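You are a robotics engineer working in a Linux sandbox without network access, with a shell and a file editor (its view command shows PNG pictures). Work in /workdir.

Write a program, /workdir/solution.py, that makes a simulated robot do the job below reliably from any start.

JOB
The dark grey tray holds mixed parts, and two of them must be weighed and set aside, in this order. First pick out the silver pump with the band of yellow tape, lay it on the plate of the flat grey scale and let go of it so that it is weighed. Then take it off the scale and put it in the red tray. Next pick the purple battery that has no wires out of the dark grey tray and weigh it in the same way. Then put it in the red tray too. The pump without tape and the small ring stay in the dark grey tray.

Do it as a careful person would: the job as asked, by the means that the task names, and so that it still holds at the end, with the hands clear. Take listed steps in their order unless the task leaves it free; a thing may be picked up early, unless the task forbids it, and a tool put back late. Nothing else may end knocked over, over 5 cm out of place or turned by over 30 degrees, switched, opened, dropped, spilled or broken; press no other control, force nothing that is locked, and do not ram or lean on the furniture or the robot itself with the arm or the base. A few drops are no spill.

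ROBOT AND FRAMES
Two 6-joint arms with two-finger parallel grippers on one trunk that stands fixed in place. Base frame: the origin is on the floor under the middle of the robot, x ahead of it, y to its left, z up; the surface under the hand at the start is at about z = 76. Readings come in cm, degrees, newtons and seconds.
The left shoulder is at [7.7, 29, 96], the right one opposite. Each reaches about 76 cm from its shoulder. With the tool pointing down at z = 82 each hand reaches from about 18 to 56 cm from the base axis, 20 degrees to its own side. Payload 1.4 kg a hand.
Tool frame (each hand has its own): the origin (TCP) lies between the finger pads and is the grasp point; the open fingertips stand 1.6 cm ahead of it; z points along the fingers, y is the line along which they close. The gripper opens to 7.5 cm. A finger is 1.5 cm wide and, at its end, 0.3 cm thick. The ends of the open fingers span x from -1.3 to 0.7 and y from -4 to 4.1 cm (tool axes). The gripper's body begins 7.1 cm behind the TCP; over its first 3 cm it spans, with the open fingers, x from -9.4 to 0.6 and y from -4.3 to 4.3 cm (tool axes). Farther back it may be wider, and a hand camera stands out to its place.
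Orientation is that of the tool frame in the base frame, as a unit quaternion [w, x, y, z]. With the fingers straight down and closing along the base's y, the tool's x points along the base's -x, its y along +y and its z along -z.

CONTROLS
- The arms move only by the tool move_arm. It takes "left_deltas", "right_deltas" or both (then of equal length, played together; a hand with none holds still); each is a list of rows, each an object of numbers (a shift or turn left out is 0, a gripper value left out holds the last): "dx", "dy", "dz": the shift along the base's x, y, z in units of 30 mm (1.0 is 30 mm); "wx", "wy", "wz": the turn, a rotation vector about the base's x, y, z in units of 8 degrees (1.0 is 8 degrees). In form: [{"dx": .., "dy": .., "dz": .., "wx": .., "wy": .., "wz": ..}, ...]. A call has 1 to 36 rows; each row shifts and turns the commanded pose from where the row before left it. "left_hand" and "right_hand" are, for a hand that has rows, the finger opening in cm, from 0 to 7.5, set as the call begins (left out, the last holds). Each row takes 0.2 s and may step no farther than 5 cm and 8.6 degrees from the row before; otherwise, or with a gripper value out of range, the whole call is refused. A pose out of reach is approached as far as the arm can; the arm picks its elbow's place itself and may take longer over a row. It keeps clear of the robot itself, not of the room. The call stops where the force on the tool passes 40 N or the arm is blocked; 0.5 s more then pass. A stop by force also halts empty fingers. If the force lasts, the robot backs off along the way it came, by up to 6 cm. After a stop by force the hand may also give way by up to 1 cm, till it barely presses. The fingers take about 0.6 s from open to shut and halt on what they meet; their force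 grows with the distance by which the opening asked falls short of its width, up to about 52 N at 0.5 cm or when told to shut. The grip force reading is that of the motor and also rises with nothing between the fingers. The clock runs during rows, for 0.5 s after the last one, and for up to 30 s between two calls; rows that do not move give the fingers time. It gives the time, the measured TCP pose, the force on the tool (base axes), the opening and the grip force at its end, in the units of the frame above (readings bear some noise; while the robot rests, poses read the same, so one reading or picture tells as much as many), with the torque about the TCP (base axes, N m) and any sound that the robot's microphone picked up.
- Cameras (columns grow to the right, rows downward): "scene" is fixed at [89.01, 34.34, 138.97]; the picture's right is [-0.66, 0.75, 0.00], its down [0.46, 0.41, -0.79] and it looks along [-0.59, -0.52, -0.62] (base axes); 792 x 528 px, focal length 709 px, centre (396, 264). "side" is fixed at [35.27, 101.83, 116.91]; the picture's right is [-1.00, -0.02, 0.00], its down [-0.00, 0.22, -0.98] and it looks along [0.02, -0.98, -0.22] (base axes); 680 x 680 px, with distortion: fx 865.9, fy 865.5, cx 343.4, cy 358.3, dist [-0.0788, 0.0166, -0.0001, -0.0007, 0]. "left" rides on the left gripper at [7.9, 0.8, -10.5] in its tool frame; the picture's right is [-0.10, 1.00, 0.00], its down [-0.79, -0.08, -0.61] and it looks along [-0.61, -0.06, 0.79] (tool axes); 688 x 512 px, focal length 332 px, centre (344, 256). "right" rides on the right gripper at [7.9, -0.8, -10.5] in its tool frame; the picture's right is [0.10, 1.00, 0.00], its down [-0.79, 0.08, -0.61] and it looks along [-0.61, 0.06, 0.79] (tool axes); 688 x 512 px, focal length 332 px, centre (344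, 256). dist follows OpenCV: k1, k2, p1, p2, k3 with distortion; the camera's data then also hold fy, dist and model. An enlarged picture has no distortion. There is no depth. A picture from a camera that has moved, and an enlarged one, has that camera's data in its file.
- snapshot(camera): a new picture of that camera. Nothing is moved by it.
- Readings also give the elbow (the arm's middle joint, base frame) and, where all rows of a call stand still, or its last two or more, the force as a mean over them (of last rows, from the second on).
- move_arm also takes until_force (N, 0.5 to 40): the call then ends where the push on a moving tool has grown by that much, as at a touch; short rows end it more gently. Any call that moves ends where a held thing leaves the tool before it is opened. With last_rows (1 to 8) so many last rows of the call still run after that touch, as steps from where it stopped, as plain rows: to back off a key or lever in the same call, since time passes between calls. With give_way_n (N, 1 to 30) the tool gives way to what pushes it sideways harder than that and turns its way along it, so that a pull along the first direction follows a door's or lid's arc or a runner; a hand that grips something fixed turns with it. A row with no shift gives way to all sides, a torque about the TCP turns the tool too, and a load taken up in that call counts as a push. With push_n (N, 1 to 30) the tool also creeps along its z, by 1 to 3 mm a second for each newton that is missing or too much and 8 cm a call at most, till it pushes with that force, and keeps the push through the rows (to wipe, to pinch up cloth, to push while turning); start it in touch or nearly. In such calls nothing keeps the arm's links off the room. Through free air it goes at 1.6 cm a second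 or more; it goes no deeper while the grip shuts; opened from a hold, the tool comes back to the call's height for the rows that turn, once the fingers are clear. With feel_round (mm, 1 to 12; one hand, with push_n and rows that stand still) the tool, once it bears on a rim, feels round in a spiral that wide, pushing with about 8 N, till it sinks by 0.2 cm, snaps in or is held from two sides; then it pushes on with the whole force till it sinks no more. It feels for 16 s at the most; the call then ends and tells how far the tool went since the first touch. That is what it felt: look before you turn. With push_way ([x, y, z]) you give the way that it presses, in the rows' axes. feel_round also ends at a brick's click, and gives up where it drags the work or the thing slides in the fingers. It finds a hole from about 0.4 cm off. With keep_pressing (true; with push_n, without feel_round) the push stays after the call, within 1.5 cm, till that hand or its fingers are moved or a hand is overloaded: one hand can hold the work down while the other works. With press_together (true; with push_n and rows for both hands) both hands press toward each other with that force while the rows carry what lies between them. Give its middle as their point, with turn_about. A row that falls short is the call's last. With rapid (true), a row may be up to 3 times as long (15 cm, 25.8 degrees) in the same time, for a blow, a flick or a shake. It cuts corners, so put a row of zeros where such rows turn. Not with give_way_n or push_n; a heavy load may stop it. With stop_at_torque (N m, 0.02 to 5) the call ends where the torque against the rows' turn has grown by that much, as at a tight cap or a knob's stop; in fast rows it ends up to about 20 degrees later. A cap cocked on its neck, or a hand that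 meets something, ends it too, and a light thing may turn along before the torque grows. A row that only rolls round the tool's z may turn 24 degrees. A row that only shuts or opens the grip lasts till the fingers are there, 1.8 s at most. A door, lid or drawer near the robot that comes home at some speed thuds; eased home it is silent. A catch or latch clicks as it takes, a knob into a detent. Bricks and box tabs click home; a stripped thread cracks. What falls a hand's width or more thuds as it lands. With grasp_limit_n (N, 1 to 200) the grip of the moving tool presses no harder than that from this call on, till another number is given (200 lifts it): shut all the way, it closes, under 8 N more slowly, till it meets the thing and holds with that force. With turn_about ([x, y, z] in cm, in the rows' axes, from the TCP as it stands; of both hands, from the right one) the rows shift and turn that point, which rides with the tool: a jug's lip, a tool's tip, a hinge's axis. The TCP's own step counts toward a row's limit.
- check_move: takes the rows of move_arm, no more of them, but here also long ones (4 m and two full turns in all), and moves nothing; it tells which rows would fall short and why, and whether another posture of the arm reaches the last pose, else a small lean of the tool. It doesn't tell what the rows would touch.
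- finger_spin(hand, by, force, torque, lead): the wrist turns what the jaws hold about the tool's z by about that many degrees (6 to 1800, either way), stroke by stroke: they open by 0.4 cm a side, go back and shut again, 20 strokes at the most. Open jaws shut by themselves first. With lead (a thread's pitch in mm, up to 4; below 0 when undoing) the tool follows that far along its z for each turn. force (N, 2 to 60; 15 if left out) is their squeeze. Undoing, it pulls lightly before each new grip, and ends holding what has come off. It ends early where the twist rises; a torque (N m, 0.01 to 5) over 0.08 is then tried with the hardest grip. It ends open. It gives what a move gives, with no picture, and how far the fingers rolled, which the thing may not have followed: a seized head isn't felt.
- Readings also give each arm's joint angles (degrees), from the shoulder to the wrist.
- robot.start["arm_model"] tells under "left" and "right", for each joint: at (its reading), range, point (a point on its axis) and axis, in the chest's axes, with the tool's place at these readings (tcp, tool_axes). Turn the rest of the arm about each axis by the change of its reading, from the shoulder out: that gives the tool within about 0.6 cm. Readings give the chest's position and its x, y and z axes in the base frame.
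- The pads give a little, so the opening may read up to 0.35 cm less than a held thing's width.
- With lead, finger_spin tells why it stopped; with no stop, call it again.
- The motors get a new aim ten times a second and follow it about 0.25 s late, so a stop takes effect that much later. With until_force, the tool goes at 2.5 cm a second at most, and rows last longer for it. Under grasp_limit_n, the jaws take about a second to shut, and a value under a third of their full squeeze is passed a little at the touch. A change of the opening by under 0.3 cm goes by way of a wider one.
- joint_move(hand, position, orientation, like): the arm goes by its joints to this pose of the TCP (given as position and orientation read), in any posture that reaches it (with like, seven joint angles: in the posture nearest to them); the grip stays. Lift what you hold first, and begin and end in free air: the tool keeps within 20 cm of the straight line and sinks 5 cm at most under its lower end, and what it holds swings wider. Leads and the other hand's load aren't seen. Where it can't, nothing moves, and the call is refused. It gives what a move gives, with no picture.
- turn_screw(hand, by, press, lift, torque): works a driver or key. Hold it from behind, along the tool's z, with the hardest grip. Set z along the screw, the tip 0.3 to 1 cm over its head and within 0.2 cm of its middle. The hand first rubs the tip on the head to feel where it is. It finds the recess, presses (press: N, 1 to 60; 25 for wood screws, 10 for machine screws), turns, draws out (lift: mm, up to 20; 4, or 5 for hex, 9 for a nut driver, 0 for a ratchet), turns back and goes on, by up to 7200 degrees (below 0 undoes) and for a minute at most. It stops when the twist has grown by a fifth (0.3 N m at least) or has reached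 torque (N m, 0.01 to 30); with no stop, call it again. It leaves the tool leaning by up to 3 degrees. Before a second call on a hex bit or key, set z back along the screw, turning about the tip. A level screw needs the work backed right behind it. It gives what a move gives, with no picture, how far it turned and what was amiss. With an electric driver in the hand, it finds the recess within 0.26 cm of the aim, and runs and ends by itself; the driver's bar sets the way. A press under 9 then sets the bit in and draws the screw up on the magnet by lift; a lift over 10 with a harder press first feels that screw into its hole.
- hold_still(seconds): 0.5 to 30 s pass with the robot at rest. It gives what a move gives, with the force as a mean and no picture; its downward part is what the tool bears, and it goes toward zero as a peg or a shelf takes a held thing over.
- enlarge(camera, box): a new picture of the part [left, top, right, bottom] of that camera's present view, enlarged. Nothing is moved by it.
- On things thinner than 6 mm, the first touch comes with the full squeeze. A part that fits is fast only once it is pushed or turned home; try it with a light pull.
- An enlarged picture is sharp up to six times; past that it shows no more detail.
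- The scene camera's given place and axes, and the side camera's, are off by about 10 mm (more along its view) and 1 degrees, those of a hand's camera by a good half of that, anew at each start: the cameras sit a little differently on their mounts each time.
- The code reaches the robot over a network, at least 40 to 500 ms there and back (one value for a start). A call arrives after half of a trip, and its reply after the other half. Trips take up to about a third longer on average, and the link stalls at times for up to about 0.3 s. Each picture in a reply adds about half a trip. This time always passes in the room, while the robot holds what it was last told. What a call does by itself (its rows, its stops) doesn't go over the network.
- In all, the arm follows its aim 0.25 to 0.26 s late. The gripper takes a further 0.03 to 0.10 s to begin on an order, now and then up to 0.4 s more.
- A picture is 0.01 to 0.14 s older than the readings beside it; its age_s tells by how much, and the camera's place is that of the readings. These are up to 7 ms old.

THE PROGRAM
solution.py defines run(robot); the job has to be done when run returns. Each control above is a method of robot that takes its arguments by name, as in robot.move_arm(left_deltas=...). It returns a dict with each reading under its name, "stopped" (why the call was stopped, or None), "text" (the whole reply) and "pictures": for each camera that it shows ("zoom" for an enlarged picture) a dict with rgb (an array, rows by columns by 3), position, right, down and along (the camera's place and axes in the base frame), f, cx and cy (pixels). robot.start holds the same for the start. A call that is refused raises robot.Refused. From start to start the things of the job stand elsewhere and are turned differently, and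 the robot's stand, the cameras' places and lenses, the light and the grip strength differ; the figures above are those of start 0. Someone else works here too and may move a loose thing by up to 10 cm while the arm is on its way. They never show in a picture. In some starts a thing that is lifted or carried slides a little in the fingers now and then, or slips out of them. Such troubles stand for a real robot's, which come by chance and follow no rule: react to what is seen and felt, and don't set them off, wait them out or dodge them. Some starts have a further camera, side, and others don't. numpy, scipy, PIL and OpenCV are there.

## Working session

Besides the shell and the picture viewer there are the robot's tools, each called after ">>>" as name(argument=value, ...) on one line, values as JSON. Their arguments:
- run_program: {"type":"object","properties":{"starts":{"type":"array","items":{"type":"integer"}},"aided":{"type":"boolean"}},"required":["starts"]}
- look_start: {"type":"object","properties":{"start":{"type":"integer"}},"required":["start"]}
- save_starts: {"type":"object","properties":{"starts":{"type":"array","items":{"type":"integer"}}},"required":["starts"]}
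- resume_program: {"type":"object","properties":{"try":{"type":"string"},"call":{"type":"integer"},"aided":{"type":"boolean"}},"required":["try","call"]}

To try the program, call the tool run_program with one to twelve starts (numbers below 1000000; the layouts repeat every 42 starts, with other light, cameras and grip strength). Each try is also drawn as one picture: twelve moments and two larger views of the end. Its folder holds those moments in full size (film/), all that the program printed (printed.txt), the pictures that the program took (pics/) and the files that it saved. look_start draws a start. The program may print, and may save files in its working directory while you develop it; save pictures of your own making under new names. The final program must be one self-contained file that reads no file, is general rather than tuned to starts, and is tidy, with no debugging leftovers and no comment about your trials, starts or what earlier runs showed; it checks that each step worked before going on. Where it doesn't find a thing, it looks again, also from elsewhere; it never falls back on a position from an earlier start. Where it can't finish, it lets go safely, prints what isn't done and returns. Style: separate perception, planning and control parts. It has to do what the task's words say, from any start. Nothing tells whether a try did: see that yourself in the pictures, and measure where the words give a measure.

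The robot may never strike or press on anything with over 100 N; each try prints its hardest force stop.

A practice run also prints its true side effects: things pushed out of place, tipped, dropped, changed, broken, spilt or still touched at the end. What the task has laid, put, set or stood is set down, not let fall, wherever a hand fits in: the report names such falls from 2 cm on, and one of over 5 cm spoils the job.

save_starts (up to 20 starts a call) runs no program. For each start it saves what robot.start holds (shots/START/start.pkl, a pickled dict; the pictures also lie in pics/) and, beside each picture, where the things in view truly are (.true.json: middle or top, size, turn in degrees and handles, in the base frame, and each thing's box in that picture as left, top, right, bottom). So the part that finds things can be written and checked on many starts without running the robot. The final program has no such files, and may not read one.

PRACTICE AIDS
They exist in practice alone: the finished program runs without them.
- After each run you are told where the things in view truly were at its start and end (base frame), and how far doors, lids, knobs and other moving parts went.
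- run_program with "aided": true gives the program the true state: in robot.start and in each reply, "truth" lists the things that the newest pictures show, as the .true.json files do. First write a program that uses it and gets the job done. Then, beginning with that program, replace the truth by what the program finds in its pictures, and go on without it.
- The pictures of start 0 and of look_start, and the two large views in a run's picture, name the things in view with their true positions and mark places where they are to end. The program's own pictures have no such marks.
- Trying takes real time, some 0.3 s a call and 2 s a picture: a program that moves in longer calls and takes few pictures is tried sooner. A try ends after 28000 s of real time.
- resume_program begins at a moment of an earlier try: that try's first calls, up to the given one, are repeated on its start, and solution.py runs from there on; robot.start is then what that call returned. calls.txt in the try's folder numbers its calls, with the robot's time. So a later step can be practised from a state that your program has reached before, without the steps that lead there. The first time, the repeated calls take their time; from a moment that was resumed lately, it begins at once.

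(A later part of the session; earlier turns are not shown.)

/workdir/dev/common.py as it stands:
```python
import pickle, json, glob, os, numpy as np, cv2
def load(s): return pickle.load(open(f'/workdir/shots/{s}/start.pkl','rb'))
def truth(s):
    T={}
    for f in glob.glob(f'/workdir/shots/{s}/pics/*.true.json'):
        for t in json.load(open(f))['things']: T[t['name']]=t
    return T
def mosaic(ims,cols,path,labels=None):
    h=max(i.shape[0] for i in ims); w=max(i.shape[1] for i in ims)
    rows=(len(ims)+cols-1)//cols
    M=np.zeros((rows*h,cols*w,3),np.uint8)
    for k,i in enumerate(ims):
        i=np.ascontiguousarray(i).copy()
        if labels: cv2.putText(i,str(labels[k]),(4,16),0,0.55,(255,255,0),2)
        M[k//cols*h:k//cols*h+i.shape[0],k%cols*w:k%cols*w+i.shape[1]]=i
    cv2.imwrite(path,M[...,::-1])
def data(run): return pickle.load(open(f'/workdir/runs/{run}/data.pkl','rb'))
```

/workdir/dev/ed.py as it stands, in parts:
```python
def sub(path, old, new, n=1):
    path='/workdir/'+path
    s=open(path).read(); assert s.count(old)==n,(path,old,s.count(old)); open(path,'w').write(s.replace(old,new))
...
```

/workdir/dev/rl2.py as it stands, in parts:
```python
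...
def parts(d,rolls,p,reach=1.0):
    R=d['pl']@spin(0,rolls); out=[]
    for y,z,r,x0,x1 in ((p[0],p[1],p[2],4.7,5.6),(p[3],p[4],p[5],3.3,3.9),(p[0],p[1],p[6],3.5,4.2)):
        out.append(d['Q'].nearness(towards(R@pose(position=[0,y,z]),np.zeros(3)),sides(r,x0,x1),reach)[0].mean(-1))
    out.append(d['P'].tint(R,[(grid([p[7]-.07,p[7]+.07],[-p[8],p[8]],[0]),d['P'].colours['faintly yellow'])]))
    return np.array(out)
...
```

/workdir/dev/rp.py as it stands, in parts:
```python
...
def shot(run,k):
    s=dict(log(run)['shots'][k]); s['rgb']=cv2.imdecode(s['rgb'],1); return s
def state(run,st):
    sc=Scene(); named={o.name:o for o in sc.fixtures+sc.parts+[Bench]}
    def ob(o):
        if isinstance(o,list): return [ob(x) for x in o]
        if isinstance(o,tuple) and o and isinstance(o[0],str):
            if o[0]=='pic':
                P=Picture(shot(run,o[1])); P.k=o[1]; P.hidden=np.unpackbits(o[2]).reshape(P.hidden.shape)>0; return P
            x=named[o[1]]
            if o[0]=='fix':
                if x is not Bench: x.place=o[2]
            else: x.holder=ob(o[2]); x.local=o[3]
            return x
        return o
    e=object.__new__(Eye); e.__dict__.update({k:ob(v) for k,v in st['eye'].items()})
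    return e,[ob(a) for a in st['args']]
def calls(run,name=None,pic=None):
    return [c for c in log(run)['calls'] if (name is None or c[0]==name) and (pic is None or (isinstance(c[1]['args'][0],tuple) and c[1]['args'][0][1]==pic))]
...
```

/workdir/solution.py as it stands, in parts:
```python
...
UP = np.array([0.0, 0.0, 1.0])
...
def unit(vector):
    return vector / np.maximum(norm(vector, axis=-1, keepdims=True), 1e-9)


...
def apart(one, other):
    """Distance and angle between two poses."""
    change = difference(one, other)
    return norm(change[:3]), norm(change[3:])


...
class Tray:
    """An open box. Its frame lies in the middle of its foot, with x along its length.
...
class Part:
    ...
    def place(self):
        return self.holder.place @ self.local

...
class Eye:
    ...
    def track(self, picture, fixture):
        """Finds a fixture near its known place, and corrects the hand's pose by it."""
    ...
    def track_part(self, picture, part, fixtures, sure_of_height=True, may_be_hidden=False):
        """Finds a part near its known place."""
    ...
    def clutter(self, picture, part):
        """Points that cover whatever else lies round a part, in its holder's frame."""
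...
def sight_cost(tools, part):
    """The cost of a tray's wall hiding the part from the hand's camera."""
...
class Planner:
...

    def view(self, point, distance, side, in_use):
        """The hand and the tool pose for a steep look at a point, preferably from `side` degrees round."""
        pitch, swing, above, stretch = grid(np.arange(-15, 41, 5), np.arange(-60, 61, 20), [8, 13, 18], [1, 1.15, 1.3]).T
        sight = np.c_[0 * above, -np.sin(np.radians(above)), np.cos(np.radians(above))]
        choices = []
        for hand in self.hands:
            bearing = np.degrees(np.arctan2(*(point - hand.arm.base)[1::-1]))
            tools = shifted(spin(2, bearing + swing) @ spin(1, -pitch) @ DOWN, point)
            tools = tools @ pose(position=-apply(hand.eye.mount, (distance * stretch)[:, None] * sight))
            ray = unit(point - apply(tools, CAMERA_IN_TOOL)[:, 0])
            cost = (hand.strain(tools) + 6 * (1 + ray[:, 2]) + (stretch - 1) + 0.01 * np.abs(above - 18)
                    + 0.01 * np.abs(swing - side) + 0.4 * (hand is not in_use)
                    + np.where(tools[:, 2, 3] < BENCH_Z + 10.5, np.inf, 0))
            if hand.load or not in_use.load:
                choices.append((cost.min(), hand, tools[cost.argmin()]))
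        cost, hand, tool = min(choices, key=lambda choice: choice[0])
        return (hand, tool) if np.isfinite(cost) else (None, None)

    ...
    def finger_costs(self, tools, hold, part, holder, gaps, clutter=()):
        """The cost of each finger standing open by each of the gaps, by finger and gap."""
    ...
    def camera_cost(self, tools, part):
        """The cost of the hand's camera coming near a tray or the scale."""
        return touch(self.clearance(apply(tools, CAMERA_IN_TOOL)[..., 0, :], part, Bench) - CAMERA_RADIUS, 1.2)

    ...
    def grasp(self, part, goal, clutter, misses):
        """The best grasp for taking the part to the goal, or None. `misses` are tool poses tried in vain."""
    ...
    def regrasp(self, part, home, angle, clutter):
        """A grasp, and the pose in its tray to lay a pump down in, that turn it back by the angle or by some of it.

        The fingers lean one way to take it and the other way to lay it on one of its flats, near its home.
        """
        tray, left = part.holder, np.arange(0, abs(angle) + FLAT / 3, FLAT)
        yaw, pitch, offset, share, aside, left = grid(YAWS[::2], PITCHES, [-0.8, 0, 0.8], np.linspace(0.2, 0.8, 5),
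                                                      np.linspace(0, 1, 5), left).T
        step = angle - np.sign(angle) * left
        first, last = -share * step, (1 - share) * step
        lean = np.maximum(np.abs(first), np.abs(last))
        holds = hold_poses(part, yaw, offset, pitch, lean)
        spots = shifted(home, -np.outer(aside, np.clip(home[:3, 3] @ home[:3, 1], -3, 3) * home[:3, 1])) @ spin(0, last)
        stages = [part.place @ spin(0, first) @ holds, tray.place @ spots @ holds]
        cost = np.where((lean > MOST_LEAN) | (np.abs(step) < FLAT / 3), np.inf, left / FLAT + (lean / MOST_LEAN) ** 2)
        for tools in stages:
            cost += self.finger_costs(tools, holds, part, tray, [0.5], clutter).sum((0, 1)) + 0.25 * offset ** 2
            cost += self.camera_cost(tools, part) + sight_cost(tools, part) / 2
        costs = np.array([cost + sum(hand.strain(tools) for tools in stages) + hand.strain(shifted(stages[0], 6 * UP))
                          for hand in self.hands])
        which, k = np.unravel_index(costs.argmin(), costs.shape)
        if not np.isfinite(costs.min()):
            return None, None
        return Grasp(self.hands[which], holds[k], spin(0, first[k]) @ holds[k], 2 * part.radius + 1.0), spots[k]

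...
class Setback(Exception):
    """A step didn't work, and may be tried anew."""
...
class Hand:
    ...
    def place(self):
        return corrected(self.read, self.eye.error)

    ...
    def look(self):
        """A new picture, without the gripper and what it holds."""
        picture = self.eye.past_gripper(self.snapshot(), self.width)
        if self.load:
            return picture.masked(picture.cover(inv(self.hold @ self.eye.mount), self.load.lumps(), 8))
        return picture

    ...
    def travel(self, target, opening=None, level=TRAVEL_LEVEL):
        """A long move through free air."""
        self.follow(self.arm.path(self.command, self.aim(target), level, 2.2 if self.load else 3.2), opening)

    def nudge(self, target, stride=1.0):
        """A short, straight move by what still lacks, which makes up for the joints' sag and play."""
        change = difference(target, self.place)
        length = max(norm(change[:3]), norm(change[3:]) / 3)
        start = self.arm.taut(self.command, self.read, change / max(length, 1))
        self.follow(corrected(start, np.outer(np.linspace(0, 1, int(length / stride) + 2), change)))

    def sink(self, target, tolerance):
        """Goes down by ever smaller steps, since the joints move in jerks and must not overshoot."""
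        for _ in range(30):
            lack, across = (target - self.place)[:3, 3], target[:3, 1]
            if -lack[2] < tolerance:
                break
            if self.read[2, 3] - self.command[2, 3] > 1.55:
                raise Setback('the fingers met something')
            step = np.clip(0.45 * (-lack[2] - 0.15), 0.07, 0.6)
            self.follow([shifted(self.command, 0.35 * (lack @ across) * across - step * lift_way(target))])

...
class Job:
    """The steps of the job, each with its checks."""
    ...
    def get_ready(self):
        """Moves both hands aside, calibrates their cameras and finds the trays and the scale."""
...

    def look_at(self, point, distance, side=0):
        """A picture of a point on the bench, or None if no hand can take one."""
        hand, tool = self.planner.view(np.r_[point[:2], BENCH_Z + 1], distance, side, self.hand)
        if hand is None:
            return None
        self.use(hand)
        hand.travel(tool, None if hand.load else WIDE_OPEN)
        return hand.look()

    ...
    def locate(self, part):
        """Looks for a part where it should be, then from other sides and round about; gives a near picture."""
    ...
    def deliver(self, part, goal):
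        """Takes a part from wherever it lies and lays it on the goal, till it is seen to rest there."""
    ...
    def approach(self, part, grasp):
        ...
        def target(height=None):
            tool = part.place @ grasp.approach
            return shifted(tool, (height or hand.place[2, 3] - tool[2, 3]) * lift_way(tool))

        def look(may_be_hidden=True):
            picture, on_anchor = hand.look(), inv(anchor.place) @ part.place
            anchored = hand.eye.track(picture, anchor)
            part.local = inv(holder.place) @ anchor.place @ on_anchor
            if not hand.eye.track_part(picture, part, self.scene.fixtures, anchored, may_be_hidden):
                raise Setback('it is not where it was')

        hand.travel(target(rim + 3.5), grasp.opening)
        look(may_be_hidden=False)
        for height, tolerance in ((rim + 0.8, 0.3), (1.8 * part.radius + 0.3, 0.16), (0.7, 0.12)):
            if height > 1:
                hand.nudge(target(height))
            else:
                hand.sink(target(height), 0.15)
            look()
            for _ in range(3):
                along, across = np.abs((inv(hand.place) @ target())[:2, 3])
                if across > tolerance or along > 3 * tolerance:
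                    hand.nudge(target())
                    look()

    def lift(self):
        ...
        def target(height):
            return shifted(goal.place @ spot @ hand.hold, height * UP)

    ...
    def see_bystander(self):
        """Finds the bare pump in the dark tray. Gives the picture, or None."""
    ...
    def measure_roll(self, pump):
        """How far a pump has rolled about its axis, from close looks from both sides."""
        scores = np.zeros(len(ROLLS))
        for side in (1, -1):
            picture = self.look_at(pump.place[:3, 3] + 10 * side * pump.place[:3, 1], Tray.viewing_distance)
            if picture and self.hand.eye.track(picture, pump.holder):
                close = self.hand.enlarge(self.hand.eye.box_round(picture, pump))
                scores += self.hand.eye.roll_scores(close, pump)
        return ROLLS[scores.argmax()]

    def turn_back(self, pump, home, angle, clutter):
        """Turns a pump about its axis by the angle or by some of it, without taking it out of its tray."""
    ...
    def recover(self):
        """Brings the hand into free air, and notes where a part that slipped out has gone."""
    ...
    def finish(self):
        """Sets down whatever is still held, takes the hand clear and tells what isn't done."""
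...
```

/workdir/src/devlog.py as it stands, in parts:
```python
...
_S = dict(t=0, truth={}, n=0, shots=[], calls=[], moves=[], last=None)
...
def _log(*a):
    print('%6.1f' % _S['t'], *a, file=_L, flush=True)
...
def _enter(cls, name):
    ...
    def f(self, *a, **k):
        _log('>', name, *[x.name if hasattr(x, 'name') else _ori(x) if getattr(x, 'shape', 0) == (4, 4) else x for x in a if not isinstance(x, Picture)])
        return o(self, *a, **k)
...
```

```bash
cd /workdir/dev; grep -E "SETBACK|ROLL|PLAN regrasp|roll_scores" ../runs/027_start0/log.txt | cut -c1-170 | head -70;  grep -E "ROLL|roll_scores" ../runs/027_start49/log.txt | head -6
```

```text
  45.9   roll_scores pic10 86/71/100 -2.0 2.03 TRUE 0
  50.2   roll_scores pic12 75/67/84 -10.0 1.96 TRUE 0
  50.2 ROLL -6.0 TRUE 0
 257.0   roll_scores pic45 75/72/100 0.0 1.76 TRUE 0
 261.1   roll_scores pic47 74/68/86 -12.0 2.14 TRUE 0
 261.1 ROLL -12.0 TRUE 0
 261.1 PLAN regrasp 50 ('left', '[-0.56 0.65 1.40 yaw-0.0 roll-25.0 pitch20.0]', '[-2.61 1.92 2.90 yaw-0.8 roll25.0 pitch19.9]', '(-2.04 2.57 1.50 y-0.8 p-0.1)') 0.2s
 271.6 SETBACK the fingers met something
 284.2   roll_scores pic53 76/74/100 0.0 1.61 TRUE 0
 288.3   roll_scores pic55 71/68/86 -10.0 2.12 TRUE 0
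 288.3 ROLL -6.0 TRUE 0
 288.3 PLAN regrasp 50 ('left', '[-0.56 0.65 1.40 yaw-0.0 roll-25.0 pitch20.0]', '[-2.61 1.92 2.90 yaw-0.8 roll25.0 pitch19.9]', '(-2.04 2.57 1.50 y-0.8 p-0.1)') 0.2s
 298.7 SETBACK it is not where it was
 311.5   roll_scores pic61 76/77/100 106.0 1.53 TRUE 105
 315.7   roll_scores pic63 69/69/75 142.0 1.62 TRUE 105
 315.7 ROLL 102.0 TRUE 105
 315.7 PLAN regrasp -105 ('left', '[-0.41 -0.59 1.42 yaw-0.0 roll22.5 pitch15.0]', '[-2.48 0.62 2.92 yaw-0.7 roll-22.5 pitch14.9]', '(-2.07 0.03 1.50 y-0.8 p-0.1)') 0.9s
 383.3   roll_scores pic73 83/75/100 58.0 1.74 TRUE 60
 387.2   roll_scores pic75 70/71/78 76.0 2.08 TRUE 60
 387.2 ROLL 58.0 TRUE 60
 387.2 PLAN regrasp -60 ('left', '[-0.27 -0.39 1.47 yaw0.0 roll15.0 pitch10.0]', '[-2.33 1.06 2.96 yaw-0.7 roll-15.0 pitch9.9]', '(-2.06 0.66 1.50 y-0.8 p-0.1)') 0.7s
 455.9   roll_scores pic85 80/71/100 30.0 1.72 TRUE 30
 460.1   roll_scores pic87 76/76/84 78.0 1.98 TRUE 30
 460.1 ROLL 32.0 TRUE 30
 460.1 PLAN regrasp -30 ('left', '[-0.27 -0.39 1.47 yaw0.0 roll15.0 pitch10.0]', '[-2.33 1.06 2.96 yaw-0.7 roll-15.0 pitch9.9]', '(-2.06 0.66 1.50 y-0.8 p-0.1)') 0.4s
 523.9   roll_scores pic97 71/74/100 -4.0 1.40 TRUE 0
 528.0   roll_scores pic99 81/66/75 -20.0 1.82 TRUE 0
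 528.0 ROLL -18.0 TRUE 0
 528.0 PLAN regrasp 50 ('left', '[-0.72 0.65 1.40 yaw-0.0 roll-25.0 pitch25.0]', '[-2.77 1.92 2.90 yaw-0.8 roll25.0 pitch24.9]', '(-2.04 2.57 1.50 y-0.8 p-0.1)') 0.3s
 603.5   roll_scores pic109 80/75/100 62.0 2.20 TRUE 60
 607.8   roll_scores pic111 74/69/86 104.0 1.99 TRUE 60
 607.8 ROLL 64.0 TRUE 60
 607.8 PLAN regrasp -60 ('left', '[-0.27 -0.39 1.47 yaw0.0 roll15.0 pitch10.0]', '[-2.33 1.06 2.96 yaw-0.7 roll-15.0 pitch9.9]', '(-2.06 0.66 1.50 y-0.8 p-0.1)') 0.7s
 674.6   roll_scores pic121 82/71/100 32.0 1.76 TRUE 30
 678.8   roll_scores pic123 74/70/76 -14.0 1.77 TRUE 30
 678.8 ROLL 26.0 TRUE 30
 678.8 PLAN regrasp -30 ('left', '[-0.27 -0.39 1.47 yaw0.0 roll15.0 pitch10.0]', '[-2.33 1.06 2.96 yaw-0.7 roll-15.0 pitch9.9]', '(-2.06 0.66 1.50 y-0.8 p-0.1)') 0.5s
 745.5   roll_scores pic133 74/74/100 -4.0 1.51 TRUE 0
 749.5   roll_scores pic135 72/72/75 -10.0 1.93 TRUE 0
 749.5 ROLL -4.0 TRUE 0
 749.5 PLAN regrasp 50 ('left', '[-0.72 0.65 1.40 yaw-0.0 roll-25.0 pitch25.0]', '[-2.77 1.92 2.90 yaw-0.8 roll25.0 pitch24.9]', '(-2.04 2.57 1.50 y-0.8 p-0.1)') 0.2s
 818.6   roll_scores pic145 76/72/100 92.0 2.41 TRUE 90
 822.5   roll_scores pic147 70/71/95 88.0 1.82 TRUE 90
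 822.5 ROLL 88.0 TRUE 90
 822.5 PLAN regrasp -90 ('left', '[-0.27 -0.39 1.47 yaw0.0 roll15.0 pitch10.0]', '[-2.33 1.06 2.96 yaw-0.7 roll-15.0 pitch9.9]', '(-2.06 0.66 1.50 y-0.8 p-0.1)') 1.0s
 889.6   roll_scores pic157 77/72/100 56.0 1.91 TRUE 60
 893.6   roll_scores pic159 71/69/81 112.0 1.72 TRUE 60
 893.6 ROLL 56.0 TRUE 60
 893.6 PLAN regrasp -60 ('left', '[-0.27 -0.39 1.47 yaw0.0 roll15.0 pitch10.0]', '[-2.33 1.06 2.96 yaw-0.7 roll-15.0 pitch9.9]', '(-2.06 0.66 1.50 y-0.8 p-0.1)') 0.7s
  40.7   roll_scores pic10 71/75/100 -50.0 1.61 TRUE 0
  44.9   roll_scores pic12 74/77/61 14.0 2.01 TRUE 0
  44.9 ROLL 14.0 TRUE 0
 221.6   roll_scores pic47 70/74/100 -44.0 1.84 TRUE 0
 225.8   roll_scores pic49 78/62/69 -16.0 1.88 TRUE 0
 225.8 ROLL -26.0 TRUE 0
```

```bash
cd /workdir/dev; cat > zv.py <<'E'
from rp import *
import sys
run=None; ims=[]; names=[]
for a in sys.argv[1:]:
    if '_' in a: run=a; continue
    k=int(a); c=calls(run,'roll_scores',k)[0]
    im=shot(run,k)['rgb']; ims.append(cv2.resize(im,None,fx=0.6,fy=0.6,interpolation=cv2.INTER_AREA)); names.append(f"{run} {k} tilt {c[4]['bare pump']['tilt']}")
mosaic(ims,4,'/tmp/a.png',names)
E
sed -i 's/named={o.name:o for o in sc.fixtures+sc.parts+\[Bench\]}/named={o.name:o for o in sc.fixtures+sc.parts+[Bench,sc.bystander]}/' rp.py
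python3 zv.py 027_start0 45 47 85 87 73 75 145 147 61 63 027_start49 10 12
```

```text
(no output)
```

View /tmp/a.png

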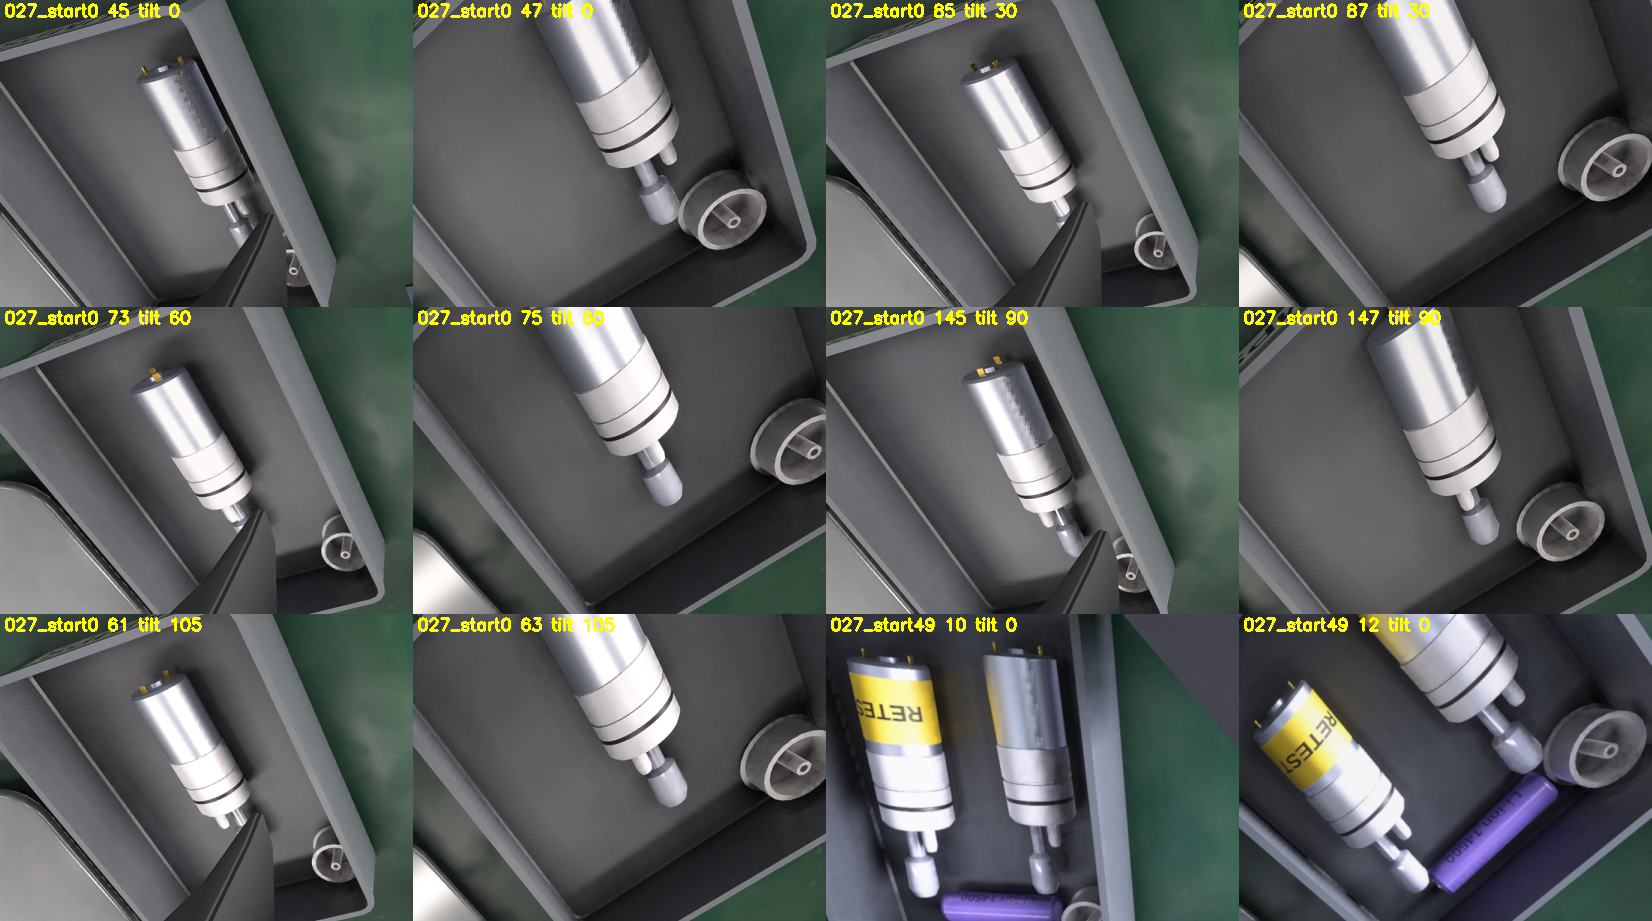

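```bash
cd /workdir/dev; cat > dr.py <<'E'
import re,sys,glob,numpy as np
out=[];lags=[]
for r in sys.argv[1:]:
  for f in sorted(glob.glob(f'/workdir/runs/{r}_*/log.txt')):
    on=False
    for l in open(f):
        if 'PLAN grasp' in l: on=True; P=[]; fx=None; t=l.split()[0]; LG=[0]; what=l.split()[3:5]
        if not on: continue
        m=re.search(r'track pic\d+ .* True .*?\((\S+) (\S+) \S+ y(\S+) p',l)
        if m: fx=np.array([float(x) for x in m.groups()])
        m=re.search(r'track_part pic\d+ True .*?\((\S+) (\S+) ',l)
        if m and fx is not None:
            a=np.radians(fx[2]); x,y=map(float,m.groups()); P.append(fx[:2]+[x*np.cos(a)-y*np.sin(a),x*np.sin(a)+y*np.cos(a)])
        m=re.search(r'lag \[(.*?)\]',l)
        if m and P: v=np.array(m.group(1).split(),float); LG.append(np.hypot(*v[:2]))
        if 'WATCH' in l or 'SETBACK' in l:
            on=False
            if len(P)>1: out.append((np.linalg.norm(np.array(P)-P[0],axis=1).max(),max(LG),f.split('/')[3],t,what))
d=np.array([o[0] for o in out]); g=np.array([o[1] for o in out]); print(len(d),np.percentile(d,[50,90,97]),np.percentile(g,[50,90,97]))
for o in sorted(out,key=lambda o:-o[0])[:8]: print('%.2f %.2f'%o[:2],*o[2:])
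print()
for o in sorted(out,key=lambda o:-o[1])[:8]: print('%.2f %.2f'%o[:2],*o[2:])
E
python3 dr.py 021 022 025
```

```text
115 [0.17884293 0.34748828 0.93564967] [0.32249031 0.480631   0.96698948]
1.37 1.20 025_start64 550.5 ['bare', 'battery']
1.32 1.10 021_start24 102.2 ['taped', 'pump']
1.24 0.73 025_start46 86.6 ['taped', 'pump']
0.97 0.78 025_start64 674.5 ['bare', 'battery']
0.89 0.39 025_start46 462.9 ['bare', 'battery']
0.81 1.15 025_start64 459.6 ['bare', 'battery']
0.70 1.41 025_start64 127.2 ['taped', 'pump']
0.69 0.31 025_start42 215.2 ['taped', 'pump']

0.70 1.41 025_start64 127.2 ['taped', 'pump']
1.37 1.20 025_start64 550.5 ['bare', 'battery']
0.81 1.15 025_start64 459.6 ['bare', 'battery']
1.32 1.10 021_start24 102.2 ['taped', 'pump']
0.97 0.78 025_start64 674.5 ['bare', 'battery']
1.24 0.73 025_start46 86.6 ['taped', 'pump']
0.48 0.67 025_start64 519.5 ['bare', 'battery']
0.17 0.57 025_start64 619.2 ['bare', 'battery']
```

```bash
cd /workdir/dev; python3 - <<'E'
from ed import *
sub(C,"""            lack, across = (target - self.place)[:3, 3], target[:3, 1]
            if -lack[2] < tolerance:
                break
            if self.read[2, 3] - self.command[2, 3] > 1.55:
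""","""            lack, lag, across = (target - self.place)[:3, 3], (self.read - self.command)[:3, 3], target[:3, 1]
            if -lack[2] < tolerance:
                break
            if lag[2] > 1.55 or norm(lag[:2]) > 1.8:
""")
sub(C,"""        def look(may_be_hidden=True):
            picture, on_anchor = hand.look(), inv(anchor.place) @ part.place
            anchored = hand.eye.track(picture, anchor)
            part.local = inv(holder.place) @ anchor.place @ on_anchor
            if not hand.eye.track_part(picture, part, self.scene.fixtures, anchored, may_be_hidden):
                raise Setback('it is not where it was')

        hand.travel(target(rim + 3.5), grasp.opening)
        look(may_be_hidden=False)
""","""        def look(from_above=None):
            picture, on_anchor = hand.look(), inv(anchor.place) @ part.place
            anchored, is_low = hand.eye.track(picture, anchor), from_above is not None
            part.local = inv(holder.place) @ anchor.place @ on_anchor
            if not hand.eye.track_part(picture, part, self.scene.fixtures, anchored, may_be_hidden=is_low):
                raise Setback('it is not where it was')
            if is_low and apart(part.place, from_above)[0] > 1.5:
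                raise Setback('it is moving away')
            return part.place

        hand.travel(target(rim + 3.5), grasp.opening)
        first_seen = look()
""")
sub(C,"""                hand.sink(target(height), 0.15)
            look()
""","""                hand.sink(target(height), 0.15)
            look(first_seen)
""")
sub(C,"""                    hand.nudge(target())
                    look()
""","""                    hand.nudge(target())
                    look(first_seen)
""")
sub(L,'''    def view(self, point, distance, side, in_use):
        """The hand and the tool pose for a steep look at a point, preferably from `side` degrees round."""
''','''    def view(self, point, distance, side, way, in_use):
        """The hand and the tool pose for a look at a point, preferably along `way` and from `side` degrees round."""
''')
sub(L,"6 * (1 + ray[:, 2])","6 * (1 - ray @ way)")
sub(C,"""    def look_at(self, point, distance, side=0):""","""    def look_at(self, point, distance, side=0, way=-UP):""")
sub(C,"distance, side, self.hand)","distance, side, way, self.hand)")
sub(C,"""            picture = self.look_at(pump.place[:3, 3] + 10 * side * pump.place[:3, 1], Tray.viewing_distance)
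""","""            way = unit(pump.place[:3, :3] @ [0.5, 0.35 * side, -1])
            picture = self.look_at(pump.place[:3, 3], Tray.viewing_distance, 30 * side, way)
""")
sub(L,"""            cost += self.finger_costs(tools, holds, part, tray, [0.5], clutter).sum((0, 1)) + 0.25 * offset ** 2
            cost += self.camera_cost(tools, part) + sight_cost(tools, part) / 2
""","""            room = self.finger_costs(tools, holds, part, tray, [0.5], clutter).sum((0, 1)) + self.camera_cost(tools, part)
            cost += np.where(room > 2, np.inf, room) + sight_cost(tools, part) / 2 + 0.25 * offset ** 2
""")
sub(D,"for x in a if not isinstance(x, Picture)])","for x in a if not isinstance(x, Picture)])")
E
cat > /tmp/exp.py <<'E'

def _exp(robot):
    job = Job(robot); sc = job.scene; job.get_ready(); B = sc.bystander
    job.locate(sc.parts[0]); job.see_bystander(); home = B.local.copy(); job.measure_roll(B)
    if sum(t['centre'][0] for t in robot.start['truth'] if t['name'] == 'reject tray') in CYCLE:
      for p in sc.parts: job.deliver(p, sc.target); job.misses = []
      away = True
      for n in range(10):
        try:
            job.recover()
            picture = job.see_bystander(); clutter = job.hand.eye.clutter(picture, B)
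            job.measure_roll(B)
            true = _S['truth']['bare pump']['tilt']
            _log('STEP', n, true)
            if true > 100 or n > 4: away = False
            if not away and true < 10: break
            job.turn_back(B, home, 30 if away else -true, clutter)
        except Setback as s: print(s); away = False
    job.open_steps = []; job.finish()
run = _exp
CYCLE = [48.9, 41.6, 48.7]
E
python3 build.py; python3 t8.py 7 3 | grep -E "^   (120|30)" | cut -c1-120; cd ..; cat src/[1-5]0*.py /tmp/exp.py src/devlog.py > solution.py
```

```text
   120 ('left', '[0.8 -0.6 1.3 y-0 r24 p-0]', '[-1.1 0.2 2.9 y-0 r-6 p0]', array([ -8. ,  25.9, 125.5,  43.7, 109. ,  39
   30 ('left', '[0.8 -0.6 1.3 y-0 r24 p-0]', '[-1.1 0.2 2.9 y-0 r-6 p0]', array([-11.2,  23.9, 128.6,  41.4, 109.7,  36.
   120 ('left', '[-0.4 -0.4 1.5 y-0 r15 p15]', '[-2.3 1.0 3.0 y-0 r-15 p15]', array([ 28.6,  52.8,  71.8,  48.8, 110.1, 
   30 ('left', '[-0.4 -0.4 1.5 y-0 r15 p15]', '[-2.3 1.0 3.0 y-0 r-15 p15]', array([ 26.6,  50.6,  76. ,  46.1, 109.8,  
```

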